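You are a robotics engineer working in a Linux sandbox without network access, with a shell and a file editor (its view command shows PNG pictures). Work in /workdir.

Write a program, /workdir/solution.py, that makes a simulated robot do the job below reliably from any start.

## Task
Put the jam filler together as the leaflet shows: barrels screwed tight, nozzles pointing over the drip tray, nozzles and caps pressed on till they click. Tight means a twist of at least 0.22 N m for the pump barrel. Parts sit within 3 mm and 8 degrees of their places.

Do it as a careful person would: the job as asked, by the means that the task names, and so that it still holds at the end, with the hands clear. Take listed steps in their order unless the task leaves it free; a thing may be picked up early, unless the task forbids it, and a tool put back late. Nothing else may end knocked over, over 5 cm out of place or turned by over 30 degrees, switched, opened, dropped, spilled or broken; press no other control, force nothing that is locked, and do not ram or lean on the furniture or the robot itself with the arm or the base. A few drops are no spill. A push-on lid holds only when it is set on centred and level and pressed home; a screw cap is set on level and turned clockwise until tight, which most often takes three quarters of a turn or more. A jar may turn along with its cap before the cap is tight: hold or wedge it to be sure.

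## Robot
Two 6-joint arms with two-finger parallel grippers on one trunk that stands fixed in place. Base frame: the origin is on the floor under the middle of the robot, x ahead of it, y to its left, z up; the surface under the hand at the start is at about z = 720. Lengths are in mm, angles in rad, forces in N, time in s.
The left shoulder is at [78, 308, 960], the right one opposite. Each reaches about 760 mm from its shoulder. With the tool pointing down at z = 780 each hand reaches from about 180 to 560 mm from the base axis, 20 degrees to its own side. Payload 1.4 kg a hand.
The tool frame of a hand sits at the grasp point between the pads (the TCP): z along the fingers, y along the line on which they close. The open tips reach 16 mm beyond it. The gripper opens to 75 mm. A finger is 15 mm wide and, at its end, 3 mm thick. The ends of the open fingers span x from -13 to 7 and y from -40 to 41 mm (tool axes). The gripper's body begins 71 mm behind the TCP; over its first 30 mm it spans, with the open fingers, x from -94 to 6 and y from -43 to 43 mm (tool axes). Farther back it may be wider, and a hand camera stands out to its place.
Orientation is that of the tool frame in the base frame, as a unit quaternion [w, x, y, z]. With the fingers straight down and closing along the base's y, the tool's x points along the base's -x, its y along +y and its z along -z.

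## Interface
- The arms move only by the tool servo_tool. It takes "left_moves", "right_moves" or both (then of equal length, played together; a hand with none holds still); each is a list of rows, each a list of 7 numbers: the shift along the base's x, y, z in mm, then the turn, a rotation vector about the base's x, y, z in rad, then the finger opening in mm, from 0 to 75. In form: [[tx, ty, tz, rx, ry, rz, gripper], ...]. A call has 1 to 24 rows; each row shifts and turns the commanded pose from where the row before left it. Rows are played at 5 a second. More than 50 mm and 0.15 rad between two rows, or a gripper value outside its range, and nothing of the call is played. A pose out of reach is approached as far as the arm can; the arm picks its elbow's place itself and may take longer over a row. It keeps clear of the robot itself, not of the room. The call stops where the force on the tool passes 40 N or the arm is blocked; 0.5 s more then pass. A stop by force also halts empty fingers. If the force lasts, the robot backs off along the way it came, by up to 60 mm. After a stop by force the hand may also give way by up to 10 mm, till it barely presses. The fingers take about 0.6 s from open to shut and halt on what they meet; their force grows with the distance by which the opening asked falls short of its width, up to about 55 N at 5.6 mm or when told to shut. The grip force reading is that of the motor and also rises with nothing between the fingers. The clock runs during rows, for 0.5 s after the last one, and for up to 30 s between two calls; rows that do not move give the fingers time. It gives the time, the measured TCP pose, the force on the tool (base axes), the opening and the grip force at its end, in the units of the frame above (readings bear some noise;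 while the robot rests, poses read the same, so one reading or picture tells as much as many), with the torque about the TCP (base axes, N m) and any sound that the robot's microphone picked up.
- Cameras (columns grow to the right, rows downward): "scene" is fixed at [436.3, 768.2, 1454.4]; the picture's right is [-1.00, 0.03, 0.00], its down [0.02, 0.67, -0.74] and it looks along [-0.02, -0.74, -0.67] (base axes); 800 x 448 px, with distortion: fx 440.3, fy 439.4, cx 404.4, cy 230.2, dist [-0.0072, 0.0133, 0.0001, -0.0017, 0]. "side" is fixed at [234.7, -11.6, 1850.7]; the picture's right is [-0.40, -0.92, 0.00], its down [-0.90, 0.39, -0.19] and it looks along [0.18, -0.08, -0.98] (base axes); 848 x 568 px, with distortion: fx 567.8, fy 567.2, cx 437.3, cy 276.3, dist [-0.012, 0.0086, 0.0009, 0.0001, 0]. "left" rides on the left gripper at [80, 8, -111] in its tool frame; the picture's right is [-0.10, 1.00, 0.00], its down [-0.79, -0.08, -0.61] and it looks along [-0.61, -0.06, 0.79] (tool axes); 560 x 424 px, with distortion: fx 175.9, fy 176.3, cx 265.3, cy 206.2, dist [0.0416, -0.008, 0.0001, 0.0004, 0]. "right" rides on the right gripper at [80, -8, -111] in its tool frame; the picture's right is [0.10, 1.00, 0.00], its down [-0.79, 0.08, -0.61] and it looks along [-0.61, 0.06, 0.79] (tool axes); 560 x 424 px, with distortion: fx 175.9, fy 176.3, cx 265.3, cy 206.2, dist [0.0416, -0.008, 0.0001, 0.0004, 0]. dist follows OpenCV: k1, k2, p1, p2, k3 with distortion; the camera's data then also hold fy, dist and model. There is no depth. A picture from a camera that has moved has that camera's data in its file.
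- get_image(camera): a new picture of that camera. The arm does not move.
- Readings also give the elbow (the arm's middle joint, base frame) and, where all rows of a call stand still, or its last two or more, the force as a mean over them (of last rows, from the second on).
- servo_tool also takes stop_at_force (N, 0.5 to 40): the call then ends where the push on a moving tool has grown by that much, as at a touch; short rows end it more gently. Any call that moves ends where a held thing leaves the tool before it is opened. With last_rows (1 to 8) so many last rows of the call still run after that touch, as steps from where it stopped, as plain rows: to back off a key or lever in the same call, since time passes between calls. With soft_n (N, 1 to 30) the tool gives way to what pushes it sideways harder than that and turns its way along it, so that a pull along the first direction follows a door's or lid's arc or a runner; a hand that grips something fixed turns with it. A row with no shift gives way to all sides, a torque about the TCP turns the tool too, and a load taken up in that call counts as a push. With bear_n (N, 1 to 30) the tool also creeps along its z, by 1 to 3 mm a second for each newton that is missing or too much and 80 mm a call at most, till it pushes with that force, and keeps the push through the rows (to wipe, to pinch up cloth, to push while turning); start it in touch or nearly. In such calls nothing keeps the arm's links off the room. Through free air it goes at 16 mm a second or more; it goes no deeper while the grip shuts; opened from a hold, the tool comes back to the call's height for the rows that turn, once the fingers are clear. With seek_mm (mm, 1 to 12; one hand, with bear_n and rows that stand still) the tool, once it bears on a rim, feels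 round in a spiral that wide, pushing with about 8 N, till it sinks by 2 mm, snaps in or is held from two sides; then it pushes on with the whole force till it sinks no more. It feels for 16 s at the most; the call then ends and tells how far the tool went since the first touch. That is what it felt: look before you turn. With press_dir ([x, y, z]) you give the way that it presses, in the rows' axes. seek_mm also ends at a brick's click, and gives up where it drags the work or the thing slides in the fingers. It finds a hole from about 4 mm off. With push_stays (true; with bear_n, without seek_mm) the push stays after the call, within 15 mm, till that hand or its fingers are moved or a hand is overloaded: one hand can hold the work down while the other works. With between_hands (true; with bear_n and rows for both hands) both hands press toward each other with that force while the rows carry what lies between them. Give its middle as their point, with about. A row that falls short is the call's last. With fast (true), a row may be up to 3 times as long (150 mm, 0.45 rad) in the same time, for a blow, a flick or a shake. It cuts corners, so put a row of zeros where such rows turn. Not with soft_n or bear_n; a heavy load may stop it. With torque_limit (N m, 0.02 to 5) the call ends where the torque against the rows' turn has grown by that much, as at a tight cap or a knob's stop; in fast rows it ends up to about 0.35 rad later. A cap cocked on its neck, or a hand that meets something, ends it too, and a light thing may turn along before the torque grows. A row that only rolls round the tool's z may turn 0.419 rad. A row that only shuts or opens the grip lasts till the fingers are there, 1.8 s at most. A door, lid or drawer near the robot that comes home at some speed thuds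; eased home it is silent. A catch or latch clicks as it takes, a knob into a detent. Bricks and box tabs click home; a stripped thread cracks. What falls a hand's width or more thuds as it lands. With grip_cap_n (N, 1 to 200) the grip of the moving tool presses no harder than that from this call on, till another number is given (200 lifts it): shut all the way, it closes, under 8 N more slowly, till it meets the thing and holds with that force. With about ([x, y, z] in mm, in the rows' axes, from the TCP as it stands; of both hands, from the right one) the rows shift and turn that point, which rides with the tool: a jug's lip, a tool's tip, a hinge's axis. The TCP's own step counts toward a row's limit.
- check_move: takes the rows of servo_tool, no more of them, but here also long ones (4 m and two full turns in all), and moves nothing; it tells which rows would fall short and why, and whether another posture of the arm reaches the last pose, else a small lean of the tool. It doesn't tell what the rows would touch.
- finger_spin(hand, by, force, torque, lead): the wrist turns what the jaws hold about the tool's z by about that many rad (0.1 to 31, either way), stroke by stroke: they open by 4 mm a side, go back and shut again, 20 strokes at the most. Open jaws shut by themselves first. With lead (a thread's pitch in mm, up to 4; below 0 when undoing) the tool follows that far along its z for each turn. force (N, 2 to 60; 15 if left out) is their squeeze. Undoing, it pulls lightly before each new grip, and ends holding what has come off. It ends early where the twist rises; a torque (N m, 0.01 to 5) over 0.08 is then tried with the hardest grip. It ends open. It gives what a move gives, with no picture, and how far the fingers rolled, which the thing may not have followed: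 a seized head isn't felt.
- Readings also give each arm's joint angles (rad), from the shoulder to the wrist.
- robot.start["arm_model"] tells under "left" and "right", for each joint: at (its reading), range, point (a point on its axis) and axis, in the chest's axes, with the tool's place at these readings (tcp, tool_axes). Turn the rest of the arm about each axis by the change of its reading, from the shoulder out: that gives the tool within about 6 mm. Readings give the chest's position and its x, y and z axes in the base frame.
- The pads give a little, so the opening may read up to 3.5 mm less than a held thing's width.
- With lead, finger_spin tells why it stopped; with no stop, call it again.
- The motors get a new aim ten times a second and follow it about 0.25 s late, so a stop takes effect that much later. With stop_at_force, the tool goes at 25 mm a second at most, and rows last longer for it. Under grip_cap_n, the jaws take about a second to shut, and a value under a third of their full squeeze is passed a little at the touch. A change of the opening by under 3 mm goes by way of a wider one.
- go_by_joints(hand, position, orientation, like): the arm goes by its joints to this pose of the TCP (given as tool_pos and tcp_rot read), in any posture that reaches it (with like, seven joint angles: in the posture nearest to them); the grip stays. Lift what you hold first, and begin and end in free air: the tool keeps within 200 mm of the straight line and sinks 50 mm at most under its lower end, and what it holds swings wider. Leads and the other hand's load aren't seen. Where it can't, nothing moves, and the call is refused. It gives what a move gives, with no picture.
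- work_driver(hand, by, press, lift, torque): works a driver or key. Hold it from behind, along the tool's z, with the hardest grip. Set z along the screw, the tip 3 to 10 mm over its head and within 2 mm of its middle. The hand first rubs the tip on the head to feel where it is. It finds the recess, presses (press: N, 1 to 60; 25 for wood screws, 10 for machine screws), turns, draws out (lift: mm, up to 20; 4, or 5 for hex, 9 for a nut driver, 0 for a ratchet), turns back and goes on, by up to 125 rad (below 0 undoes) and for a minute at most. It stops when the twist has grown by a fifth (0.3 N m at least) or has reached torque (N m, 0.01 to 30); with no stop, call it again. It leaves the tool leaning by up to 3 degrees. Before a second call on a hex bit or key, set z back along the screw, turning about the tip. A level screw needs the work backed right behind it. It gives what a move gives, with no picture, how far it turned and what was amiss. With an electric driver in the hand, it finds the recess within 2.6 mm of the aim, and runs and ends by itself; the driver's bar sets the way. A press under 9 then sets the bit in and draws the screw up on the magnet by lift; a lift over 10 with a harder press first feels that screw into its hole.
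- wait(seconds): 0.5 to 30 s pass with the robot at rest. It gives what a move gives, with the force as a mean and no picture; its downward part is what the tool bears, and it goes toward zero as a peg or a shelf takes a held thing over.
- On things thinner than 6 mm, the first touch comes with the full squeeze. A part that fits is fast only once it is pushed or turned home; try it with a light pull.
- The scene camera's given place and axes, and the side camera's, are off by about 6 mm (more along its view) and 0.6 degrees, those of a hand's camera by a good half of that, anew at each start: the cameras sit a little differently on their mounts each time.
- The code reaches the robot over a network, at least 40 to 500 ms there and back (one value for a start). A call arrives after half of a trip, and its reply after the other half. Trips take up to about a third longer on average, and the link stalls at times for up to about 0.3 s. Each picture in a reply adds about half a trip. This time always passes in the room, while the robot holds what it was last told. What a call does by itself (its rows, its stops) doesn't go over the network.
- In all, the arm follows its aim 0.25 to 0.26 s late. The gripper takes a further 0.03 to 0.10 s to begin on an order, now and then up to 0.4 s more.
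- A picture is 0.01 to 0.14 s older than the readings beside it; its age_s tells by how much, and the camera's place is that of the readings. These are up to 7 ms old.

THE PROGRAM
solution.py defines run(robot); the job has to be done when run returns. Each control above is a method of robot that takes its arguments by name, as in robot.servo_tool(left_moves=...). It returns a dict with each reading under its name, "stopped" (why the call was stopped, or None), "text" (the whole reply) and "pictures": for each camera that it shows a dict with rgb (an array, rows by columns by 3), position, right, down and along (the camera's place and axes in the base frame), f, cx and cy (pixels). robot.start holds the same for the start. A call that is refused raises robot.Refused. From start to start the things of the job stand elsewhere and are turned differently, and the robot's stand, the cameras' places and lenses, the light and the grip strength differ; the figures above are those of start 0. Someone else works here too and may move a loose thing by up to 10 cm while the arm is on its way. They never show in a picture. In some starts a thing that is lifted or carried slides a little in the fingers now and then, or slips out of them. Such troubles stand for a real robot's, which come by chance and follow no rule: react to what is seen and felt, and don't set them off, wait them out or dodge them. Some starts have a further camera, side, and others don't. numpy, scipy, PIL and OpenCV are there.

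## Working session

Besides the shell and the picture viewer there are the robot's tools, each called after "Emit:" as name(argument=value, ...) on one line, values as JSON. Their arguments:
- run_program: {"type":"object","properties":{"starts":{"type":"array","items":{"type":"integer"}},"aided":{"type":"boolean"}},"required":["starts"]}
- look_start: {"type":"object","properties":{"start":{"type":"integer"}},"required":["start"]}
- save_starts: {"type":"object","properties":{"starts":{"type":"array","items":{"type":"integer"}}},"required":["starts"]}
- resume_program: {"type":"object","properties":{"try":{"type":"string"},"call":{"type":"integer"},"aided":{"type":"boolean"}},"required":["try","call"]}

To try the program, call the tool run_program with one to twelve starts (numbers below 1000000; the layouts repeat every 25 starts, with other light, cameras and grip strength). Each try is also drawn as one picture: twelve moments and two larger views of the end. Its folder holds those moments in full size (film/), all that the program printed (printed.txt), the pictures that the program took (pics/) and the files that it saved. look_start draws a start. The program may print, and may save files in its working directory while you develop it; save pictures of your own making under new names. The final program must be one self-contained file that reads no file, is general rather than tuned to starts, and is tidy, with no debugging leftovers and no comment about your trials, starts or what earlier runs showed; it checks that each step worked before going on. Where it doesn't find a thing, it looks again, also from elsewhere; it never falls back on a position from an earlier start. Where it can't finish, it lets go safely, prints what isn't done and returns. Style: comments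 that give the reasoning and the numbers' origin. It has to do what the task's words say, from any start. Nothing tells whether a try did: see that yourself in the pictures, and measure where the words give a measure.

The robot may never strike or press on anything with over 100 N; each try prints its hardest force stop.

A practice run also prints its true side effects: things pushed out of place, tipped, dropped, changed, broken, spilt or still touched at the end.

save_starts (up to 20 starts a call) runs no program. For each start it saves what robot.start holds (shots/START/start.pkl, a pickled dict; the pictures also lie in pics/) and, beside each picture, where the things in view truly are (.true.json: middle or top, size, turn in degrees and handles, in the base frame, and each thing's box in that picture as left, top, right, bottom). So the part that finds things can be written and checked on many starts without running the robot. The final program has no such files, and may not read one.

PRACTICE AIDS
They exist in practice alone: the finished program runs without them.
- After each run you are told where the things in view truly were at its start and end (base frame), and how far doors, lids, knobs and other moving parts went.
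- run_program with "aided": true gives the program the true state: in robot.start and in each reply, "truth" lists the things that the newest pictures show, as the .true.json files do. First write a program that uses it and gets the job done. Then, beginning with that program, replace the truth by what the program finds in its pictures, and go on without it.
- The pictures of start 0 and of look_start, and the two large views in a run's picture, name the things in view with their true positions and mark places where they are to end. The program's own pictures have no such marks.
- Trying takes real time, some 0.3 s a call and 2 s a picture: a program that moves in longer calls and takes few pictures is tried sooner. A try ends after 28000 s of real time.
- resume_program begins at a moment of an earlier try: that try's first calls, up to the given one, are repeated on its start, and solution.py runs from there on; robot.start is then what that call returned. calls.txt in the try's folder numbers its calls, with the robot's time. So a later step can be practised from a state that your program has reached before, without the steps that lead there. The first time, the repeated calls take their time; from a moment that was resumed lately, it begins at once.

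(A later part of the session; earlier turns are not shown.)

```bash
cd /workdir; cat src/m2_shapes.py
```

```text
from m1_kin import *  #DEV
import sys  #DEV
from functools import cached_property
from scipy.spatial import ConvexHull


# --------------------------------------------------------------------------
# What the things look like. All sizes are measured from pictures of them.
# --------------------------------------------------------------------------

# For each paint, the change of colour on entering it from something grey. The three colours' rows are nearly
# at right angles to the colour itself, so shading on the part hardly shifts its edge. Steel mirrors the room,
# so any change counts there.
RED, GREEN, BLUE, DARK, LIGHT, STEEL = range(6)
PAINTS = np.array([[0.33, -0.45, -0.47], [-0.53, 0.46, -0.50], [-0.66, -0.30, 0.42],
                   [-1 / 3] * 3, [1 / 3] * 3, [0, 0, 0]], np.float32)


class Shape:
    """Edges to look for, spots of known colour, and solids that hide things and are in the way."""

    def __init__(self, paint=STEEL):
        self.paint = paint
        self.edges = np.zeros((0, 20))
        self.tubes, self.hulls = [], []
        self.spots = np.zeros((0, 3))
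        self.corners = np.zeros((0, 3))
        self.labels = []  #DEV

    def edge(self, paint, points, along, step, faces=(0, 0), radius=0.0, slope=0.0, side=0,
             trust=1.0, crease=0.0, sink=0.0):
        """Points of an edge between two faces or, with side, of the outline of a rod of that radius.

        An edge counts by trust where it is an outline. Where both its faces show it counts by crease,
        and seems sunk into the material by its rounding.
        """
        n = len(points)
        vectors = [np.broadcast_to(v, (n, 3)) for v in (points, along, *faces)]
        numbers = [np.broadcast_to(v, n) for v in (radius, slope, side, step, paint, trust, crease, sink)]
        f = sys._getframe(1); names = []  #DEV
        while f.f_code.co_name in ("line", "rim", "flanks", "tube", "box"): names.append(f.f_code.co_name); f = f.f_back  #DEV
        self.labels += [f"{f.f_lineno}:{names[0] if names else ''} z{np.mean(np.asarray(points)[:, 2]):.0f} " + (f"r{np.ptp(np.asarray(points)[:, 0]) / 2:.0f}" if names[:1] == ["rim"] else f"r{np.mean(radius):.0f}" if side else str(np.round(faces[1])))] * n  #DEV
        self.edges = np.vstack([self.edges, np.column_stack(vectors + numbers)])

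    def line(self, paint, a, b, faces, **more):
        a, b = np.array(a, float), np.array(b, float)
        n = max(2, int(norm(b - a) / 5))
        t = np.arange(1, n + 1)[:, None] / (n + 1)
        self.edge(paint, a + t * (b - a), (b - a) / norm(b - a), norm(b - a) / n, faces, **more)

    def rim(self, paint, r, z, up=1, out=1, at=(0, 0), radius=0.0, **more):
        """A level circle between a face that looks up (or down) and a wall that looks out (or in)."""
        n = int(12 + r)
        a = (np.arange(n) + 0.5) * 2 * np.pi / n
        radial = np.column_stack([np.cos(a), np.sin(a), 0 * a])
        self.edge(paint, (r - out * radius) * radial + (*at, z - up * radius), np.cross(UP, radial),
                  2 * np.pi * r / n, (up * UP, out * radial), radius, **more)

    def flanks(self, paint, a, b, r0, r1=None, **more):
        a, b, r1 = np.array(a, float), np.array(b, float), r0 if r1 is None else r1
        length = norm(b - a)
        n = max(1, int(length / 4))
        t = np.arange(1, n + 1) / (n + 1)
        for side in (-1, 1):
            self.edge(paint, a + t[:, None] * (b - a), (b - a) / length, length / n,
                      radius=r0 + t * (r1 - r0), slope=(r1 - r0) / length, side=side, **more)

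    def tube(self, paint, r, z0, z1, bore=0.0, at=(0, 0), show="top side foot", radius=0.0, **more):
        self.tubes.append((*at, bore, r, z0, z1))
        self.corners = np.vstack([self.corners] + [
            (at[0] + r * np.cos(a), at[1] + r * np.sin(a), z)
            for a in np.arange(12) * np.pi / 6 for z in (z0, z1)])
        if "top" in show:
            self.rim(paint, r, z1, at=at, radius=radius, **more)
        if "foot" in show:
            self.rim(paint, r, z0, up=-1, at=at, radius=min(radius, 1.0), **more)
        if "side" in show:
            self.flanks(paint, (*at, z0), (*at, z1), r, **more)

    def hull(self, points):
        self.hulls.append(np.unique(ConvexHull(points).equations.round(6), axis=0))
        self.corners = np.vstack([self.corners, points])

    def box(self, paint, xs, ys, zs, show="", radius=0.0, **more):
        self.hull([(x, y, z) for x in xs for y in ys for z in zs])
        x0, x1, y0, y1 = xs[0] + radius, xs[1] - radius, ys[0] + radius, ys[1] - radius
        sides = (((x0, y0), (x1, y0), (0, -1, 0)), ((x0, y1), (x1, y1), (0, 1, 0)),
                 ((x0, y0), (x0, y1), (-1, 0, 0)), ((x1, y0), (x1, y1), (1, 0, 0)))
        for name, z, face in (("top", zs[1] - radius, UP), ("foot", zs[0] + radius, -UP)):
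            for a, b, normal in sides if name in show else ():
                self.line(paint, (*a, z), (*b, z), (face, np.array(normal)), radius=radius, **more)

    @cached_property
    def ball(self):
        """The middle and radius of a ball round the solids."""
        middle = (self.corners.min(0) + self.corners.max(0)) / 2
        return middle, norm(self.corners - middle).max() + 2

    def ring_of_spots(self, r, z, n=8):
        a = np.arange(n) * 2 * np.pi / n
        self.spots = np.column_stack([r * np.cos(a), r * np.sin(a), np.full(n, z)])

    def outline(self, eye):
        """For an eye in the shape's frame: the edge points, their tangents and outward normals,
        paints and weights."""
        e = self.edges
        centre, along, face1, face2 = e[:, 0:3], e[:, 3:6], e[:, 6:9], e[:, 9:12]
        radius, slope, side, _, paint, trust, crease, sink = e[:, 12:].T
        sight = eye - centre
        height = (sight * along).sum(1)
        toward = sight - height[:, None] * along
        distance = norm(toward) + 1e-9
        toward /= distance[:, None]
        across = np.cross(along, toward)
        shown = np.where(side != 0, 1, ((sight * face1).sum(1) > 0) * 1 + ((sight * face2).sum(1) > 0))
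        side = np.where(side != 0, side, np.sign((across * (face1 + face2)).sum(1)))
        cos = np.clip((radius + slope * height) / distance, -1, 1)
        out = cos[:, None] * toward + (side * np.sqrt(1 - cos * cos))[:, None] * across
        both = (shown == 2)[:, None]
        points = centre + np.where(both, (radius - sink)[:, None] * (face1 + face2), radius[:, None] * out)
        return (points, along + slope[:, None] * out, np.where(both, face2 - face1, out),
                paint.astype(int), np.choose(shown, (0, trust, crease)))

    def hides(self, eye, points, skin=1.0):
        """Which points lie behind or inside the solids, these being thinner by skin."""
        ray = points - eye
        ray[np.abs(ray) < 1e-9] = 1e-9
        hit = np.zeros(len(points), bool)
        flat = (ray[:, :2] ** 2).sum(1)
        for x, y, bore, r, z0, z1 in self.tubes:
            a, b = (z0 + skin - eye[2]) / ray[:, 2], (z1 - skin - eye[2]) / ray[:, 2]
            enter, leave = np.maximum(np.minimum(a, b), 0), np.minimum(np.maximum(a, b), 1)
            off = eye[:2] - (x, y)
            half = ray[:, :2] @ off
            near, first, last = (flat * t * t + 2 * half * t + off @ off
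                                 for t in (np.clip(-half / flat, enter, leave), enter, leave))
            in_wall = (bore == 0) | (np.maximum(first, last) > (bore + skin) ** 2)
            hit |= (enter < leave) & (near < (r - skin) ** 2) & in_wall
        for planes in self.hulls:
            rate = ray @ planes[:, :3].T
            t = -(planes[:, :3] @ eye + planes[:, 3] + skin) / np.where(rate == 0, 1e-9, rate)
            hit |= np.where(rate < 0, t, 0).max(1).clip(0) < np.where(rate >= 0, t, 1).min(1).clip(None, 1)
        return hit

    def distance(self, points):
        """How far the points lie outside the solids (below zero: inside)."""
        gap = np.full(len(points), np.inf)
        for x, y, bore, r, z0, z1 in self.tubes:
            rho = np.hypot(points[:, 0] - x, points[:, 1] - y)
            a = np.maximum(rho - r, bore - rho) if bore else rho - r
            b = np.maximum(points[:, 2] - z1, z0 - points[:, 2])
            gap = np.minimum(gap, np.where((a > 0) & (b > 0), np.hypot(a, b), np.maximum(a, b)))
        for planes in self.hulls:
            gap = np.minimum(gap, (points @ planes[:, :3].T + planes[:, 3]).max(1))
        return gap


# The filler's base has its origin on the table midway between the two necks, x away from the robot.
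NECKS = ((0.0, 60.0), (0.0, -60.0))
NOZZLE_SOCKETS = ((-40.0, 22.0), (-40.0, -22.0))
HOPPER_SOCKET = (72.0, 0.0)
# The rack has its origin under the hopper.
NOZZLE_HOLDERS = ((-75.0, 55.0), (-75.0, -55.0))


def part_shapes():
    shapes = {}

    s = shapes["base"] = Shape(LIGHT)
    s.box(LIGHT, (-123.3, 108.5), (-99.5, 99.5), (0, 11.5), "top", radius=1, trust=0.3)
    s.box(LIGHT, (-57, 100), (-87.7, 87.7), (14, 44), "top", radius=2, crease=0.3, sink=1.2)
    for places, r, bore, top in ((NECKS, 16.5, 12.3, 66), (NOZZLE_SOCKETS, 10.6, 6.1, 58.3),
                                 ((HOPPER_SOCKET,), 22.3, 17, 64)):
        for at in places:
            s.tube(STEEL, r, 44, top, bore, at, "top side", trust=0.25)
            s.rim(LIGHT, bore, top, out=-1, at=at, crease=0.7, sink=0.65)
    for y in (-60, 60):
        s.box(LIGHT, (-106, -71), (y - 3, y + 3), (14, 16.8), "top", trust=0.6)
    for x in (-118.5, -59):
        s.box(LIGHT, (x - 2.8, x + 2.8), (-29.5, 29.5), (14, 17), "top", trust=0.6)

    # The leaflet is an A3 card that leans back by 28 degrees; its origin is the middle of its foot.
    s = shapes["leaflet"] = Shape(LIGHT)
    s.hull([(x, y, z) for y in (-210, 210) for x, z in ((0, 0), (139, 262), (143, 260), (40, 0))])
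    face, slope = np.array([-0.88, 0, 0.47]), np.array([0.47, 0, 0.88])
    s.line(LIGHT, (0, -205, 0), (0, 205, 0), (face, -slope), trust=0.1, crease=0.1)
    for sign in (-1, 1):
        s.line(LIGHT, (0, 210 * sign, 0), (139, 210 * sign, 262), (face, (0, sign, 0)), trust=0.1, crease=0.1)

    s = shapes["rack"] = Shape(RED)         # it is told by the nozzles that stand in it
    s.spots = np.array([(x + a, y + b, 34.0) for x, y in NOZZLE_HOLDERS for a in (-4, 4) for b in (-4, 4)])
    s.box(DARK, (-99.3, 40.3), (-85.8, 85.8), (-0.8, 6), "top foot", trust=0.4)
    s.tube(DARK, 21.6, 6, 30, show="")
    for at in NOZZLE_HOLDERS:
        s.tube(DARK, 10, 6, 22, at=at, show="")

    s = shapes["tray"] = Shape(DARK)
    s.box(DARK, (-52, 52), (-22.8, 22.8), (0, 3), "foot")
    for sign in (-1, 1):
        s.box(DARK, sorted((52.5 * sign, 55 * sign)), (-25, 25), (2, 18))
        s.box(DARK, (-55, 55), sorted((22.5 * sign, 25 * sign)), (2, 18))
        s.line(DARK, (55 * sign, -22, 18), (55 * sign, 22, 18), (UP, (sign, 0, 0)))
        s.line(DARK, (-52, 25 * sign, 18), (52, 25 * sign, 18), (UP, (0, sign, 0)))
    s.spots = np.array([(x, y, 10.0) for x in (-45, -15, 15, 45) for y in (-16, 16)])

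    s = shapes["nozzle"] = Shape(RED)
    s.tube(STEEL, 5, 0, 13, show="")
    s.tube(RED, 10.2, 13, 34)
    s.box(STEEL, (-63.5, -10), (-3.5, 3.5), (20.5, 27.5))
    s.flanks(STEEL, (-12, 0, 24), (-57, 0, 24), 3.7)
    s.ring_of_spots(5, 24, 5)

    s = shapes["valve"] = Shape(GREEN)
    s.tube(GREEN, 11.3, 0.3, 10, radius=0.7)
    s.tube(GREEN, 6.6, 10, 20, show="top side", radius=0.7)
    s.ring_of_spots(6, 7, 5)

    s = shapes["ring"] = Shape(RED)
    s.tube(RED, 22.8, 0, 8, 17.3, radius=1)
    s.rim(RED, 17.2, 8, out=-1, radius=1)
    s.rim(RED, 17.2, 0, up=-1, out=-1, radius=1)
    s.ring_of_spots(20, 4, 10)

    s = shapes["barrel"] = Shape()
    s.tube(STEEL, 23.2, 0, 17, 17, show="side foot", trust=0.4)
    s.rim(DARK, 22.6, 17.9, trust=0, crease=0.6)
    s.tube(STEEL, 20.8, 17, 70, 17, show="side")
    s.rim(STEEL, 20.8, 70, trust=0.4)
    s.rim(LIGHT, 17.4, 70, out=-1, crease=1, sink=0.65)

    s = shapes["piston"] = Shape(BLUE)
    s.tube(BLUE, 16.2, 0, 15.7, radius=0.7)
    s.tube(STEEL, 7, 15.5, 74.6, show="top side")
    s.tube(STEEL, 4, 74.6, 98, show="side")
    s.ring_of_spots(12, 7)

    s = shapes["bar"] = Shape(RED)
    s.box(STEEL, (-75, 75), (-11, 11), (0, 8), "top", crease=0.5)
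    s.box(STEEL, (-75, 75), (-10.8, 10.8), (0, 8), "foot", trust=0.4)
    s.box(RED, (-29.6, 29.6), (-10.2, 10.2), (8, 24), "top foot", radius=1)
    for x in (-60, 60):
        s.rim(LIGHT, 4.8, 8.2, out=-1, at=(x, 0), crease=1)
    s.spots = np.array([(x, y, 16.0) for x in (-24, -8, 8, 24) for y in (-5, 5)])

    s = shapes["cap"] = Shape(DARK)
    s.tube(DARK, 11.3, 0, 21.5, radius=3)
    s.ring_of_spots(5, 11, 5)

    s = shapes["hopper"] = Shape()
    s.tube(STEEL, 16.2, 0, 18.5, show="side foot")
    s.tube(STEEL, 24, 23, 33, show="")
    s.tube(STEEL, 35, 31, 42, show="")
    s.flanks(STEEL, (0, 0, 18.5), (0, 0, 41.5), 16.2, 45)
    s.tube(STEEL, 45, 41.5, 118, 42.5, crease=0.3)

    s = shapes["follower"] = Shape(GREEN)
    s.tube(GREEN, 40.3, 0, 4.3, show="top foot")
    s.tube(GREEN, 4.9, 4, 43, show="side", trust=0.3)
    s.tube(GREEN, 8.4, 43, 59.6, radius=1.5)
    s.ring_of_spots(33, 2, 12)

    s = shapes["lid"] = Shape(BLUE)
    s.tube(BLUE, 38.2, 0, 7, show="foot")
    s.tube(BLUE, 47.7, 7, 11.5, show="top foot")
    s.tube(BLUE, 9.3, 11.5, 32, show="top side", trust=0.3)
    s.ring_of_spots(40, 9, 12)
    return shapes


# A finger, by levels along the tool's z: (z, how far it reaches back in x, its thickness).
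# Its front is flat at x = 7 and its pad lies at half the opening.
FINGER = ((16, -6, 2.5), (14, -6.7, 2.5), (-2, -20.1, 4.3), (-20, -33.5, 9), (-34, -55, 15.3), (-58, -90, 25))


def gripper_shapes():
    shapes = {}
    for sign in (-1, 1):
        s = shapes["finger", sign] = Shape(DARK)
        for levels in (FINGER[:4], FINGER[3:]):
            s.hull([(x, sign * y, z) for z, back, thick in levels
                    for x in (8.5, back - 2) for y in (-1.3, thick + 2)])
        outer = [(7, sign * y, z) for y, z in ((2.0, 14), (4.8, -4), (8.3, -18), (15.3, -34), (21.8, -50))]
        inner = [(back, 0, z) for z, back, _ in FINGER[1:4]]
        for a, b in zip(outer, outer[1:]):
            s.line(DARK, a, b, ((1, 0, 0), (0, sign, 0.3)))
        for a, b in zip(inner, inner[1:]):
            s.line(DARK, a, b, ((0, -sign, 0), (-0.7, 0, 0.7)))
    s = shapes["palm"] = Shape(DARK)
    s.box(DARK, (-94, 9), (-48, 48), (-90, -58))
    s.tube(DARK, 32, -190, -85, at=(-44, 0), show="")
    s.flanks(DARK, (-44, 0, -88), (-44, 0, -108), 28.17)
    for sign in (-1, 1):
        s.line(DARK, (-20, sign * 36.8, -85), (-55, sign * 36.8, -85), (-UP, (0, sign, 0)))

    # The links, in the frames of their joints, only as things in the way.
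    s = shapes["upper arm"] = Shape()
    s.box(STEEL, (-45, 45), (-55, 55), (-45, UPPER + 45))
    s = shapes["forearm"] = Shape()
    s.box(STEEL, (-40, FORE[0] + 35), (-45, 45), (10, 100))
    s = shapes["wrist"] = Shape()
    s.box(STEEL, (-40, 100), (-40, 40), (-WRIST - 35, 35))
    return shapes


SHAPES = {**part_shapes(), **gripper_shapes()}
ROUND = ("valve", "ring", "barrel", "piston", "cap", "hopper", "follower", "lid")
```

```bash
cd /workdir; cat src/m3_world.py
```

```text
from m2_shapes import *  #DEV


# --------------------------------------------------------------------------
# Pictures
# --------------------------------------------------------------------------

def lookup(image, uv):
    uv = uv.astype(np.float32)
    flat = np.resize(uv.reshape(-1, 2), (-(-uv[..., 0].size // 2000), 2000, 2))   # remap limits the sides
    out = cv2.remap(image, flat, None, cv2.INTER_LINEAR)
    return out.reshape((-1,) + image.shape[2:])[:uv[..., 0].size].reshape(uv.shape[:-1] + image.shape[2:])


def camera_pose(picture):
    u, _, v = np.linalg.svd(np.array([picture[k] for k in ("right", "down", "along")], float).T)
    pose = shift(picture["position"])
    pose[:3, :3] = u @ v
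    return pose


class View:
    """A picture, its lens, and the best guess of where it was taken from."""

    def __init__(self, picture, hand=None):
        self.pose, self.hand = camera_pose(picture), hand
        self.focal = np.array([picture["f"], picture.get("fy", picture["f"])])
        self.centre = np.array([picture["cx"], picture["cy"]])
        self.dist = picture.get("dist", (0.0,) * 5)
        self.slot = None            # set once the view has a pose of its own in the filter
        self.robot = []             # the robot's own parts, as they stood
        self.maps = {}
        rgb = np.asarray(picture["rgb"], np.float32)
        self.size = np.array(rgb.shape[1::-1])
        # Brightness and colour cast differ, so the table's colour is scaled to (1, 1, 1).
        table = np.stack(np.meshgrid(np.arange(340, 700, 12), np.arange(-450, 550, 12), [TABLE]), -1)
        uv, seen = self.project(table.reshape(-1, 3))
        colours = lookup(rgb, uv[seen]) if seen.sum() > 100 else rgb[::8, ::8].reshape(-1, 3)
        bright = colours.sum(1)
        low, high = np.percentile(bright, (35, 70))
        grey = np.median(colours[(bright >= low) & (bright <= high)], 0)
        self.image = cv2.GaussianBlur(rgb / np.maximum(grey, 5), (0, 0), 0.6)
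        self.rgb = picture["rgb"]  #DEV

    def project(self, points, margin=3):
        """Pixels of points in the base frame, and which of them fall into the picture."""
        c = (points - self.pose[:3, 3]) @ self.pose[:3, :3]
        depth = np.maximum(c[..., 2], 1e-3)
        x, y = c[..., 0] / depth, c[..., 1] / depth
        r2 = np.minimum(x * x + y * y, 5.0)         # the lens model folds back beyond the corners
        k1, k2, p1, p2, k3 = self.dist
        k = 1 + r2 * (k1 + r2 * (k2 + r2 * k3))
        u = self.focal[0] * (x * k + 2 * p1 * x * y + p2 * (r2 + 2 * x * x)) + self.centre[0]
        v = self.focal[1] * (y * k + p1 * (r2 + 2 * y * y) + 2 * p2 * x * y) + self.centre[1]
        seen = ((depth > 12) & (r2 < 5) & (u > margin) & (v > margin)
                & (u < self.size[0] - 1 - margin) & (v < self.size[1] - 1 - margin))
        return np.stack([np.where(seen, u, -9), np.where(seen, v, -9)], -1), seen

    def gradient(self, points):
        """How the pixels (2 rows) of points in view change as the points move."""
        uv = self.project(points, -9)[0]
        return np.stack([(self.project(points + 0.02 * axis, -9)[0] - uv) / 0.02 for axis in np.eye(3)], -1)

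    def colour(self, paint, blur=0.0):
        """How much each pixel looks like this paint, from 0 to 1."""
        if ("colour", paint, blur) not in self.maps:
            top = self.image.max(2)
            if paint == DARK:
                amount = (0.6 - top) * 5
            else:
                lead = self.image[..., paint] - np.delete(self.image, paint, 2).max(2)
                amount = (lead / (top + 0.15) - 0.12) * (3, 5, 6)[paint]
            amount = np.clip(amount, 0, 1)
            self.maps["colour", paint, blur] = cv2.GaussianBlur(amount, (0, 0), blur) if blur else amount
        return self.maps["colour", paint, blur]

    def slopes(self, paint):
        """The picture's blurred gradient, in the direction of this paint."""
        if ("slopes", paint) not in self.maps:
            shade = cv2.GaussianBlur(self.image @ PAINTS[LIGHT if paint == STEEL else paint], (0, 0), 0.8)
            self.maps["slopes", paint] = np.dstack([cv2.Sobel(shade, -1, *d, scale=1 / 8) for d in ((1, 0), (0, 1))])
        return self.maps["slopes", paint]

    def nearest_edges(self, uv, normal, paint, spread):
        """Along each normal, the offset (px) and steepness of the likeliest edge of that paint."""
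        reach = np.ceil(2.2 * spread.max()) + 1.5
        s = np.arange(-reach, reach + 0.1, 0.5)
        line = uv[:, None] + s[:, None] * normal[:, None]
        sideways = (normal[:, ::-1] * (0.7, -0.7))[:, None]
        profile = (lookup(self.image, line + sideways) + lookup(self.image, line - sideways)) / 2
        fall = profile[:, :-2] - profile[:, 2:]
        steep = np.where((paint == STEEL)[:, None], np.abs(fall.mean(2)), (fall @ PAINTS[paint][..., None])[..., 0])
        a, b, c = steep[:, :-2], steep[:, 1:-1], steep[:, 2:]
        merit = ((b >= a) & (b > c)) * np.sqrt(np.clip(b, 0, 0.4)) * np.exp(-0.5 * (s[2:-2] / spread[:, None]) ** 2)
        best = np.arange(len(uv)), merit.argmax(1)
        a, b, c = a[best], b[best], c[best]
        return s[2:-2][best[1]] + 0.25 * (a - c) / np.minimum(a - 2 * b + c, -1e-6), b * (merit[best] > 0.01)


class Edges:
    """Edge points of the model: whose they are, where, along and outward, their paint, weight and length."""

    def __init__(self, *columns):
        self.columns = columns
        self.owner, self.point, self.along, self.out, self.paint, self.weight, self.length = columns[:7]

    def only(self, keep):
        return Edges(*(c[keep] for c in self.columns))

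    def seen_by(self, view):
        """Add the pixel, the outward normal there, and how a shift of the point moves it along that."""
        self.uv, gradient = view.project(self.point)[0], view.gradient(self.point)
        along, out = ((gradient @ v[..., None])[..., 0] for v in (self.along, self.out))
        self.normal = along[:, ::-1] * (1, -1) / (norm(along)[:, None] + 1e-9)
        self.normal *= np.where((self.normal * out).sum(1) < 0, -1, 1)[:, None]
        self.gradient = (self.normal[:, None] @ gradient)[:, 0]
        self.weight = self.weight * np.minimum(norm(along) * self.length / 4, 1)
        return self


# --------------------------------------------------------------------------
# The world model: one Kalman filter over the arms' errors and all poses
# --------------------------------------------------------------------------

class Thing:
    """A rigid thing. Its pose is given in its holder: another thing, a hand, or (None) the room."""

    def __init__(self, kind, pose, holder=None):
        self.kind, self.shape, self.pose, self.holder = kind, SHAPES.get(kind), pose, holder
        self.slot = None


def screws(pose, axes=np.eye(3)):
    """How six small steps of a pose (shifts along the axes, turns about them through its origin)
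    move space: each column is (v, w) with dX = v + w x X."""
    return np.block([[axes, np.cross(pose[:3, 3], axes.T).T], [np.zeros((3, 3)), axes]])


# An arm's errors: joint zeros, play, where the arm stands, the camera's mount, and sag per lever.
ZERO, PLAY, STAND, MOUNT, SAG = slice(0, 6), slice(6, 12), slice(12, 15), slice(15, 21), slice(21, 24)
PLAY_SPREAD = np.array([2.0, 2.0, 3.0, 3.5, 3.5, 4.0]) * 1e-3
ARM_SPREAD = np.r_[[0.02] * 3, [0.06] * 3, PLAY_SPREAD, [10.0] * 3, [3.5] * 3, [0.005] * 3, [0.008] * 3]
EDGE_NOISE = 0.5                    # px, for 4 px of a clear edge


class World:
    def __init__(self):
        self.things = []
        self.errors = {h: np.zeros(len(ARM_SPREAD)) for h in HANDS}
        self.arm_slot = {h: np.arange(len(ARM_SPREAD)) + i * len(ARM_SPREAD) for i, h in enumerate(HANDS)}
        self.cov = np.diag(np.tile(ARM_SPREAD, 2) ** 2)
        self.posed = []             # the things and views that have a slot in cov
        self.joints, self.width, self.mount, self.fixed, self.frame_cache = {}, {}, {}, {}, {}

    # ---- the arms

    @staticmethod
    def levers(hand, q):
        """Gravity's lever (in 100 mm) on the elbow and the next two joints, through the gripper."""
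        frames = chain(hand, q)
        points, axes = joint_lines(hand, frames)
        middle = apply(frames[-1], [(-44.0, 0, -110)])
        return np.cross(axes, middle - points)[..., 2:5, 2] / -100

    def joint_error(self, hand, q):
        e = self.errors[hand]
        error = e[ZERO] + e[PLAY] + 0 * q
        error[..., 2:5] += e[SAG] * self.levers(hand, q)
        return error

    def read(self, hand, pose):
        """Take in the tool pose that the motors give. The joints' play changes as they move."""
        q = inverse(hand, pose)[0]
        keep = np.exp(-np.abs(q - self.joints.get(hand, q)) / 0.25 - 0.02)
        slot = self.arm_slot[hand][PLAY]
        self.errors[hand][PLAY] *= keep
        self.cov[slot] *= keep[:, None]
        self.cov[:, slot] *= keep
        self.cov[slot, slot] += (1 - keep ** 2) * PLAY_SPREAD ** 2
        self.joints[hand] = q

    def frames(self, hand):
        q, errors = self.joints[hand], self.errors[hand]
        key = q.tobytes() + errors.tobytes()
        if self.frame_cache.get(hand, (None,))[0] != key:
            self.frame_cache[hand] = key, [shift(errors[STAND]) @ f for f in chain(hand, q + self.joint_error(hand, q))]
        return self.frame_cache[hand][1]

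    def tool(self, hand):
        """Where the tool truly is."""
        return self.frames(hand)[-1]

    def joints_for(self, hand, pose):
        """The joint readings at which the tool truly has this pose, and their room to the limits."""
        q, room = inverse(hand, shift(-self.errors[hand][STAND]) @ pose)
        q = q - self.joint_error(hand, q)
        return q, np.minimum(room, np.minimum(np.minimum(q - JOINT_LOW, JOINT_HIGH - q).min(-1), q[..., 2] - 0.44))

    def robot_parts(self, hand):
        """The arm as things: the gripper held in the hand, the links standing in the room."""
        frames = self.frames(hand)
        return ([Thing(("finger", s), shift(0, s * self.width[hand] / 2, 0), hand) for s in (-1, 1)]
                + [Thing("palm", np.eye(4), hand), Thing("upper arm", frames[1]),
                   Thing("forearm", frames[2]), Thing("wrist", frames[3])])

    # ---- poses and their uncertainty

    def pose(self, thing):
        if thing is None:
            return np.eye(4)
        if isinstance(thing, str):
            return self.tool(thing)
        return self.pose(thing.holder) @ thing.pose

    def leverage(self, thing):
        """How each number in the filter moves this thing, hand or view (6 rows as in screws)."""
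        out = np.zeros((6, len(self.cov)))
        if isinstance(thing, str):
            points, axes = joint_lines(thing, self.frames(thing))
            joints, slot = np.vstack([np.cross(points, axes).T, axes.T]), self.arm_slot[thing]
            out[:, slot[ZERO]] = out[:, slot[PLAY]] = joints
            out[:3, slot[STAND]] = np.eye(3)
            out[:, slot[SAG]] = joints[:, 2:5] * self.levers(thing, self.joints[thing])
        elif isinstance(thing, View):
            if thing.slot is None:
                out = self.leverage(thing.hand)
                out[:, self.arm_slot[thing.hand][MOUNT]] = screws(thing.pose, self.tool(thing.hand)[:3, :3])
            else:
                out[:, thing.slot] = screws(thing.pose)
        elif thing is not None:
            out = self.leverage(thing.holder)
            if thing.slot is not None:
                out[:, thing.slot] = screws(self.pose(thing), self.pose(thing.holder)[:3, :3])
        return out

    def give_slot(self, item, spread=np.zeros(6), tied=None):
        """Enter a pose into the filter: tied (6 rows) to what is there, with that much more doubt."""
        tied = np.zeros((6, len(self.cov))) if tied is None else tied
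        cross = tied @ self.cov
        if item.slot is None:
            item.slot = np.arange(6) + len(self.cov)
            self.cov, cross, tied = np.pad(self.cov, (0, 6)), np.pad(cross, ((0, 0), (0, 6))), np.pad(tied, ((0, 0), (0, 6)))
            self.posed.append(item)
        self.cov[item.slot], self.cov[:, item.slot] = cross, cross.T
        self.cov[np.ix_(item.slot, item.slot)] = cross @ tied.T + np.diag(np.square(spread))

    def drop_slot(self, item):
        self.cov = np.delete(np.delete(self.cov, item.slot, 0), item.slot, 1)
        self.posed.remove(item)
        for other in self.posed:
            other.slot = other.slot - 6 * (other.slot > item.slot)
        item.slot = None

    def put(self, thing, holder, pose, spread):
        """Say where a thing is in a holder, and how well that is known."""
        thing.holder, thing.pose = holder, pose
        self.give_slot(thing, spread)
        if thing not in self.things:
            self.things.append(thing)
        return thing

    def doubt(self, thing, spread):
        self.cov[thing.slot, thing.slot] += np.square(spread)

    def keep_view(self, view, camera=None):
        """Give a view a pose of its own, so that it can serve after the arms have moved on."""
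        view.robot = [Thing(p.kind, self.pose(p)) for p in view.robot]
        self.give_slot(view, tied=np.linalg.solve(screws(view.pose), self.leverage(camera or view)))

    def correct(self, step, view):
        for hand in HANDS:
            self.errors[hand] += step[self.arm_slot[hand]]
        for item in self.posed:
            item.pose = stepped(item.pose, step[item.slot])
        if view.slot is None:
            view.pose = self.tool(view.hand) @ stepped(self.mount[view.hand], self.errors[view.hand][MOUNT])

    # ---- pictures

    def new_view(self, camera, picture):
        view = View(picture, camera if camera in HANDS else None)
        if view.hand:
            self.read(camera, view.pose @ inv(self.mount[camera]))
            self.correct(np.zeros(len(self.cov)), view)
        view.robot = [part for hand in HANDS for part in self.robot_parts(hand)]
        if not view.hand:
            if camera not in self.fixed:
                self.fixed[camera] = Thing("camera", view.pose)
                self.give_slot(self.fixed[camera], [6.0] * 3 + [0.011] * 3)     # the task's 6 mm and 0.6 degrees
            view.pose = self.fixed[camera].pose
            self.keep_view(view, self.fixed[camera])
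        return view

    def hidden(self, view, points, screens, but=None):
        """Which points the screens hide from the camera; but names, for each point, a thing that is not to count."""
        eye = view.pose[:3, 3]
        rays = (points - eye) / norm(points - eye)[:, None]
        hit = np.zeros(len(points), bool)
        for thing in screens:
            pose = self.pose(thing)
            middle, size = apply(pose, thing.shape.ball[0]), thing.shape.ball[1]
            far = norm(middle - eye)
            near = ~hit & ((size >= far) | (rays @ (middle - eye) > np.sqrt(max(far ** 2 - size ** 2, 0))))
            if but is not None:
                near &= but != thing
            if near.any():
                back = inv(pose)
                hit[near] = thing.shape.hides(apply(back, eye), apply(back, points[near]))
        return hit

    def edges(self, view, things, alone=False):
        """The edge points of these things that the view should show, with the rest of the room there or not."""
        columns = []
        for i, thing in enumerate(things):
            pose = self.pose(thing)
            points, along, out, paint, weight = thing.shape.outline(apply(inv(pose), view.pose[:3, 3]))
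            columns.append((np.full(len(points), i), apply(pose, points), along @ pose[:3, :3].T,
                            out @ pose[:3, :3].T, paint, weight, thing.shape.edges[:, 15],
                            np.arange(len(points)),  #DEV
                            ))
        e = Edges(*(np.concatenate(c) for c in zip(*columns)))
        e = e.only((e.weight > 0) & view.project(e.point, 6)[1])
        # The gripper's solids are drawn generously and would hide its own edges.
        but = np.array([t if t in view.robot else None for t in things])[e.owner]
        screens = things if alone else dict.fromkeys(things + self.things + view.robot)
        return e.only(~self.hidden(view, e.point, screens, but)).seen_by(view)

    def fit(self, view, things=None, spreads=(4, 2.2, 1.3, 0.9)):
        """Update the filter so that the model's edges lie on the picture's, searching ever more narrowly.

        Returns for each thing how much edge should show (in lengths of 4 px) and the share found.
        """
        if things is None:
            things = self.things + [p for p in view.robot if view.hand and p.holder == view.hand]
        total = np.zeros(len(self.cov))
        for spread in spreads:
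            e = self.edges(view, things)
            if len(e.point) < 5:
                return {thing: (0.0, 0.0) for thing in things}
            camera, push = self.leverage(view), np.hstack([e.gradient, np.cross(e.point, e.gradient)])
            slopes = np.zeros((len(push), len(self.cov)))
            for i in np.unique(e.owner):
                slopes[e.owner == i] = push[e.owner == i] @ (self.leverage(things[i]) - camera)
            used = np.flatnonzero(np.abs(slopes).max(0) > 1e-7)
            slopes, prior = slopes[:, used], self.cov[np.ix_(used, used)]
            window = np.minimum(spread, np.sqrt(((slopes @ prior) * slopes).sum(1) * 3 + 0.8))
            offset, steep = view.nearest_edges(e.uv, e.normal, e.paint, window)
            clear = steep ** 2 / (steep ** 2 + 0.05 ** 2)
            target, miss = offset + slopes @ total[used], offset
            for _ in range(4):
                weight = e.weight * clear / (1 + (miss / (0.7 * window)) ** 2) ** 2 / EDGE_NOISE ** 2
                info = slopes.T @ (slopes * weight[:, None])
                blend = np.eye(len(used)) + info @ prior
                pull = np.linalg.solve(blend, slopes.T @ (weight * target))
                miss = target - slopes @ (prior @ pull)
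            step = self.cov[:, used] @ pull - total
            self.correct(step, view)
            total += step
        self.cov -= self.cov[:, used] @ np.linalg.solve(blend, info) @ self.cov[used]
        self.cov = (self.cov + self.cov.T) / 2
        self.last = e, miss, steep, things  #DEV
        found = (np.abs(miss) < 0.8) & (steep > 0.035)
        due, got = (np.bincount(e.owner, e.weight * k, len(things)) for k in (1, found))
        return {thing: (due[i], got[i] / max(due[i], 1e-6)) for i, thing in enumerate(things)}

    def aim(self, view):
        """A hand's camera may look several degrees off at first, too far for the edges to be matched:
        try turns of it, keep the one that puts the most spots on their colours, and feed it to the filter."""
        spots = {paint: np.vstack([np.zeros((0, 3))] + [apply(self.pose(t), t.shape.spots) for t in self.things
                                                       if t.shape.paint == paint and t.holder not in HANDS and t.kind != "rack"])
                 for paint in (RED, GREEN, BLUE)}
        eye, best = view.pose[:3, 3], np.zeros(3)
        for degrees, count, blur in ((1.5, 6, 2.5), (0.5, 3, 1.0)):
            steps = np.radians(degrees) * np.arange(-count, count + 1)
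            turns = best + np.stack(np.meshgrid(steps, steps, steps), -1).reshape(-1, 3)
            back = Rotation.from_rotvec(turns).as_matrix()
            score = -0.5 * (norm(turns) / 0.1) ** 2
            for paint, points in spots.items():
                if len(points):
                    score += lookup(view.colour(paint, blur), view.project(eye + (points - eye) @ back)[0]).sum(1)
            best = turns[score.argmax()]
        # The turn found stands for shifts as well, so it is the spots' pixels that are measured.
        points = np.vstack(list(spots.values()))
        goal, seen = view.project(eye + (points - eye) @ Rotation.from_rotvec(best).as_matrix())
        total = np.zeros(len(self.cov))
        for _ in range(3):
            uv, still = view.project(points)
            pts, miss = points[seen & still], (goal - uv)[seen & still].ravel()
            gradient = view.gradient(pts).reshape(-1, 3)
            slopes = -np.hstack([gradient, np.cross(pts.repeat(2, 0), gradient)]) @ self.leverage(view)
            gain = self.cov @ slopes.T @ np.linalg.inv(slopes @ self.cov @ slopes.T + 36 * np.eye(len(miss)))
            step = gain @ (miss + slopes @ total) - total
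            self.correct(step, view)
            total += step

    def take_in(self, view):
        """Fit a picture. If the room as a whole doesn't match, aim the camera anew; failing that, learn nothing.

        Returns what fit does, or None.
        """
        cov, errors = self.cov.copy(), {h: e.copy() for h, e in self.errors.items()}
        poses = [(item, item.pose) for item in self.posed + [view]]
        for wide in (False, True, None):
            self.cov, self.errors = cov.copy(), {h: e.copy() for h, e in errors.items()}
            for item, pose in poses:
                item.pose = pose
            if wide is None:
                return None
            if wide and view.slot is None:
                slot = self.arm_slot[view.hand][PLAY]
                self.cov[slot, slot] += 0.02 ** 2
                self.aim(view)
            seen = self.fit(view, spreads=(8, 5, 3, 2, 1.3, 0.9)) if wide else self.fit(view)
            room = np.array([seen[t] for t in self.things if t.holder not in HANDS])
            if room[:, 0] @ room[:, 1] > 0.52 * room[:, 0].sum():
                return seen
```

```bash
cd /workdir; cat src/m4_find.py; cat dev/util.py; cat dev/t3.py; cat solution.py
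```

```text
from m3_world import *  #DEV


# --------------------------------------------------------------------------
# Finding things
# --------------------------------------------------------------------------

COUNT = {"base": 1, "leaflet": 1, "rack": 1, "lid": 1, "follower": 1, "bar": 1, "tray": 1,
         "ring": 2, "piston": 2, "valve": 2, "cap": 2, "barrel": 2}
REACHABLE = (230.0, 830.0, -560.0, 700.0)       # the part of the table that is searched: x from, to, y from, to
GRID = 3.0                                      # mm; about a pixel or two in a view of the whole table


def grid(xs, ys, z=0.0):
    return np.stack(np.meshgrid(xs, ys, [z], indexing="ij"), -1)[:, :, 0]


def on_table(x, y, yaw=0.0):
    return shift(x, y, TABLE) @ turn(2, yaw)


def edge_scores(world, views, thing, offsets, alone=False):
    """The share of the thing's outline that the views show, with the thing shifted by each offset."""
    got, due = np.zeros(len(offsets)), np.full(len(offsets), 6.0)
    for view in views:
        e = world.edges(view, [thing], alone)
        stride = 1 + len(e.point) // 70
        for paint in np.unique(e.paint):
            pick = np.flatnonzero(e.paint == paint)[::stride]
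            uv, seen = view.project(e.point[pick].astype(np.float32) + offsets[:, None].astype(np.float32))
            slope, normal = lookup(view.slopes(paint), uv), e.normal[pick].astype(np.float32)
            across = -(slope[..., 0] * normal[:, 0] + slope[..., 1] * normal[:, 1])
            along = np.abs(slope[..., 0] * normal[:, 1] - slope[..., 1] * normal[:, 0])
            clear = np.clip((np.abs(across) if paint == STEEL else across) - along, 0, None)
            got += (clear / (clear + 0.03)) @ e.weight[pick] * stride
            due += (0.3 + 0.7 * seen) @ e.weight[pick] * stride
    return got / due


def colour_votes(world, views, paint, points):
    """For each point, how much the views that can see it agree that it has this paint."""
    got, due = np.zeros(len(points)), np.full(len(points), 0.1)
    for view in views:
        uv, seen = view.project(points)
        seen[seen] = ~world.hidden(view, points[seen], world.things + view.robot)
        got += lookup(view.colour(paint), uv) * seen
        due += seen
    return got / due


def by_colour(world, views, kind, area, count):
    """Places in the area where the kind's spots have their colour, and its surroundings have not."""
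    shape = SHAPES[kind]
    pad = norm(shape.spots[:, :2]).max() + 20
    places = grid(np.arange(area[0] - pad, area[1] + pad, GRID), np.arange(area[2] - pad, area[3] + pad, GRID),
                  TABLE + shape.spots[0, 2])
    votes = colour_votes(world, views, shape.paint, places.reshape(-1, 3)).reshape(places.shape[:2]).astype(np.float32)
    half = int(pad / GRID)
    cells = grid(*[np.arange(-half, half + 1) * GRID] * 2)
    yaws = [0.0] if kind in ROUND else np.arange(-np.pi, np.pi, np.pi / 24)[::1 if kind == "rack" else 1]
    yaws = yaws if kind in ("rack", "nozzle") or kind in ROUND else yaws[:24]
    scores = []
    for yaw in yaws:
        gap = norm(cells[:, :, None, :2] - apply(turn(2, yaw), shape.spots)[:, :2]).min(2)
        inside, around = gap < GRID, (gap > 15) & (gap < 19)
        scores.append(cv2.filter2D(votes, -1, inside / inside.sum() - 0.7 * around / around.sum()))
    best, which = np.max(scores, 0), np.argmax(scores, 0)
    peaks = np.argwhere((best == cv2.dilate(best, np.ones((9, 9)))) & (best > 0.15))
    peaks = sorted(map(tuple, peaks), key=lambda p: -best[p])
    return [(on_table(*places[p][:2], yaws[which[p]]), best[p]) for p in peaks
            if area[0] <= places[p][0] <= area[1] and area[2] <= places[p][1] <= area[3]][:count]


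def by_edges(world, views, kind, area, count, yaws=(0.0,)):
    """Places in the area where the kind's outline shows. The outline is drawn anew for each 100 mm tile."""
    found = []
    tile = grid(*[np.arange(-16, 17) * GRID] * 2)
    for x in np.arange(area[0] + 48, area[1] + 48, 33 * GRID):
        for y in np.arange(area[2] + 48, area[3] + 48, 33 * GRID):
            near = sorted(views, key=lambda v: norm(v.pose[:3, 3] - (x, y, TABLE)) / v.focal[0]
                          + 9 * ~v.project(np.array([x, y, TABLE]))[1])[:4]
            for yaw in yaws:
                score = edge_scores(world, near, Thing(kind, on_table(x, y, yaw)), tile.reshape(-1, 3), True)
                score = score.reshape(tile.shape[:2])
                for p in map(tuple, np.argwhere(score == cv2.dilate(score, np.ones((11, 11))))):
                    found.append((on_table(x + tile[p][0], y + tile[p][1], yaw), score[p]))
    found.sort(key=lambda f: -f[1])
    return [f for f in found[:20 * count] if not overlaps(world, Thing(kind, f[0]))][:count]


def overlaps(world, thing):
    """Whether the thing would stand in something that is already known."""
    pose = world.pose(thing)
    inner = apply(pose, (thing.shape.corners - thing.shape.ball[0]) * 0.7 + thing.shape.ball[0])
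    for other in world.things:
        back = inv(world.pose(other))
        if other is not thing and other.kind != "room" and other.holder not in HANDS and (
                other.shape.distance(apply(back, inner)).min() < -1
                or norm((back @ pose)[:3, 3]) < 15 and other.kind == thing.kind):
            return True
    return False


def refine(world, views, kind, pose, reach=9.0):
    """The pose near this one whose outline the views show best, and its score."""
    steps = np.linspace(-reach, reach, 13)
    offsets = grid(steps, steps).reshape(-1, 3)
    best = (-1.0, pose)
    for yaw in [0.0] if kind in ROUND else (0.0, -0.04, 0.04, -0.08, 0.08):
        turned = stepped(pose, np.array([0, 0, 0, 0, 0, yaw]))
        score = edge_scores(world, views, Thing(kind, turned), offsets)
        best = max(best, (score.max(), shift(offsets[score.argmax()]) @ turned), key=lambda b: b[0])
    return best


def candidates(world, views, kind, area, count):
    """Likely poses of upright things of this kind in the area, as (score, pose), the best first."""
    if len(SHAPES[kind].spots):
        rough = by_colour(world, views, kind, area, count + 3)
    elif kind in ROUND:
        rough = by_edges(world, views, kind, area, count + 5)
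    else:
        rough = by_edges(world, views, kind, area, count + 2, np.radians([-9, -6, -3, 0, 3, 6, 9]))
    return sorted(((*refine(world, views, kind, pose), s) for pose, s in rough), key=lambda c: -c[0])
import sys; sys.path.insert(0,'/workdir/src')
from m4_find import *
import pickle,time
np.set_printoptions(precision=1,suppress=True,linewidth=170)
NAME={'drip tray':'tray','pump valve':'valve','seal ring':'ring','piston':'piston','push bar':'bar','jam hopper':'hopper','follower plate':'follower','hopper lid':'lid','pump barrel':'barrel','piston cap':'cap','filling nozzle':'nozzle'}
def true_poses(truth):
    out=[]
    for t in truth:
        k=NAME[t['name']]; c=t['centre']; T=shift(c[0],c[1],t['foot_top_z'][0])@turn(2,np.radians(t['yaw']))
        if k=='nozzle': T=T@turn(2,np.pi/2)@shift(26.5,0,0)
        out.append((k,T))
    return out
def reading_pose(r,h):
    w,x,y,z=r[h+'_tcp_rot']; T=shift(r[h+'_tool_pos']); T[:3,:3]=Rotation.from_quat([x,y,z,w]).as_matrix(); return T
def overlay(w,view,scale=2,box=None,gain=None):
    e,miss,steep,things=w.last
    im=np.clip(view.rgb*(gain or 135/np.median(view.rgb)),0,255).astype(np.uint8)
    im=cv2.resize(im,None,fx=scale,fy=scale,interpolation=cv2.INTER_CUBIC)
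    for p,m,s in zip(e.uv,miss,steep):
        cv2.circle(im,tuple(((p+.5)*scale*8-4).astype(int)),9,(0,255,0) if abs(m)<.8 and s>.035 else (255,0,255),-1,cv2.LINE_AA,3)
    if box: im=im[box[1]*scale:box[3]*scale,box[0]*scale:box[2]*scale]
    return im
def save(fn,ims,cols=2):
    if not isinstance(ims,list): ims=[ims]; cols=1
    H=max(i.shape[0] for i in ims);W=max(i.shape[1] for i in ims)
    ims=[np.pad(i,((0,H-i.shape[0]),(0,W-i.shape[1]),(0,0))) for i in ims]; ims+=[ims[0]*0]*(-len(ims)%cols)
    cv2.imwrite(fn,np.vstack([np.hstack(ims[i:i+cols]) for i in range(0,len(ims),cols)])[:,:,::-1])
class EdgeStats:
    """regress edge offsets on the two face normals, per edge group"""
    def __init__(s): s.D={}
    def add(s,w,v,maxd=330):
        e,miss,steep,things=w.last; idx=e.columns[7]
        lum=lookup(v.image,e.uv-e.normal*1.2).mean(1)-lookup(v.image,e.uv+e.normal*1.2).mean(1)
        for i,t in enumerate(things):
            T=w.pose(t); R=T[:3,:3]; eye=apply(inv(T),v.pose[:3,3])
            for k in np.flatnonzero((e.owner==i)&(norm(e.point-v.pose[:3,3])<maxd)):
                row=t.shape.edges[idx[k]]; f1,f2=row[6:9],row[9:12]; g=e.gradient[k]@R; s_=eye-row[:3]
                cr=row[14]==0 and s_@f1>0 and s_@f2>0
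                s.D.setdefault((str(t.kind if isinstance(t.kind,str) else t.kind[0]),t.shape.labels[idx[k]].split(' [')[0],'cr' if cr else 'si'),[]).append((miss[k],steep[k],e.weight[k],g@f1,g@f2,norm(g),lum[k],row[14]))
    def report(s,only=None):
        for key in sorted(s.D):
            if only and key[0] not in only: continue
            A=np.array(s.D[key]); m,st,wt=A[:,:3].T
            if wt.sum()<12: continue
            X=A[:,3:5] if A[0,7]==0 and key[2]=='cr' else A[:,3:6] if A[0,7]==0 else A[:,5:6]; x=np.zeros(X.shape[1]); ok=st>.03
            for _ in range(8):
                r=m-X@x; W=wt*ok/(1+(r/.6)**2)**2; x=np.linalg.solve(X.T@(X*W[:,None])+np.eye(len(x))*2,X.T@(W*m))
            print(f"{key[0]:8}{key[1]:22}{key[2]} n{wt.sum():5.0f} hit {np.average(ok&(abs(m)<.8),weights=wt):.2f}>{np.average(ok&(abs(r)<.8),weights=wt):.2f} med {np.median(abs(r[ok])) if ok.any() else 9:.2f} st {np.median(st):.2f} lum {np.median(A[:,6]):+.2f}/{np.mean(A[:,6]>0):.1f} fix",np.array2string(x,precision=1))
def ortho(v,z,x0,x1,y0,y1,res):
    xs=np.arange(x1,x0,-res);ys=np.arange(y1,y0,-res)
    X=np.stack([xs[:,None]+0*ys[None],ys[None]+0*xs[:,None],np.full((len(xs),len(ys)),float(z))],-1)
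    im=np.clip(lookup(v.image,v.project(X)[0])*130,0,255).astype(np.uint8).copy()
    for x in range(-(-x0//100)*100,x1,100): cv2.line(im,(0,int((x1-x)/res)),(8,int((x1-x)/res)),(255,255,0)); cv2.putText(im,str(x),(10,int((x1-x)/res)+4),0,.35,(255,255,0))
    for y in range(-(-y0//100)*100,y1,100): cv2.line(im,(int((y1-y)/res),0),(int((y1-y)/res),8),(255,255,0)); cv2.putText(im,str(y//100),(int((y1-y)/res)-6,20),0,.35,(255,255,0))
    return im
from util import *
def start_world(st):
    w=World()
    for h in HANDS:
        T=reading_pose(st,h); w.read(h,T); w.width[h]=75; w.mount[h]=inv(T)@camera_pose(st['pictures'][h])
    return w
def truth_of(st):
    tp=true_poses(st['truth']); hop=[T for k,T in tp if k=='hopper'][0]; noz=[T for k,T in tp if k=='nozzle'][0]
    return tp+[('rack',shift(hop[0,3],hop[1,3],720)@turn(2,yaw_of(noz)))]
def show(kind,C,tp):
    out=''
    for sc,T,s0 in C:
        d=min([norm(T[:2,3]-U[:2,3]) for k,U in tp if k==kind]+[999])
        out+=f' {"*" if d<14 else ""}{sc:.2f}/{s0:.2f}'+(f'({T[0,3]:.0f},{T[1,3]:.0f},{np.degrees(yaw_of(T)):.0f})' if kind in('base','leaflet') else '')
    return kind+out
if __name__=='__main__':
  for s in sys.argv[1:]:
    D=pickle.load(open(f'../runs/008_start{s}/log.pkl','rb')); st=D['start']; w=start_world(st); tp=truth_of(st)
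    V=[w.new_view(c,st['pictures'][c]) for c in ('scene','side') if c in st['pictures']]
    for l in D['L']:
        if l['cam'] in HANDS: break
        for h in HANDS: w.read(h,reading_pose(l['read'],h))
        V.append(w.new_view(l['cam'],l['pic']))
    print('start',s,len(V)); t0=time.time(); out=[]
    for kind in COUNT:
        if kind in('leaflet','barrel'): continue
        out.append(show(kind,candidates(w,V,kind,(400,650,-200,250) if kind=='base' else REACHABLE,COUNT[kind]),tp)+f' [{time.time()-t0:.1f}]')
    print(' | '.join(out))
import sys; sys.path[:0]=['/workdir/src']
from m1_kin import *
import pickle
def run(robot):
    L=[]; last={}
    def goj(h,p,hd,tl):
        T=shift(p)@tool(hd,tl); q,room=inverse(h,T); x,y,z,w=Rotation.from_matrix(T[:3,:3]).as_quat()
        if room<0.15: print('room',h,p,room)
        r=robot.go_by_joints(hand=h,position=T[:3,3].tolist(),orientation=[w,x,y,z],like=np.insert(q,2,0).tolist())
        if r['stopped']: print(r['stopped'])
    def pics(*cs):
        r=robot.servo_tool(left_moves=[[0,0,0,0,0,0,75]]*3,right_moves=[[0,0,0,0,0,0,75]]*3)
        r={k:v for k,v in r.items() if k not in('pictures','truth')}
        for c in cs:
            if c in robot.start['pictures']: L.append(dict(cam=c,pic=robot.get_image(camera=c)['pictures'][c],read=r))
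    goj('left',(200,480,960),0.9,0); goj('right',(200,-480,960),-0.9,0); pics('scene','side')
    for a,b in ((((340,330,960),0,-.1),((340,-280,960),0,-.1)),(((440,400,925),.35,.15),((430,-110,935),.35,.15)),(((450,130,920),-.3,.2),((420,-380,930),-.3,.1)),(((330,130,930),-.6,0),((330,-380,930),.6,0))):
        goj('right',*b) if b[0][1]<-200 else 0
        goj('left',*a); goj('right',*b); pics('left','right')
    pickle.dump(dict(L=L,start=robot.start),open('log.pkl','wb'))
```

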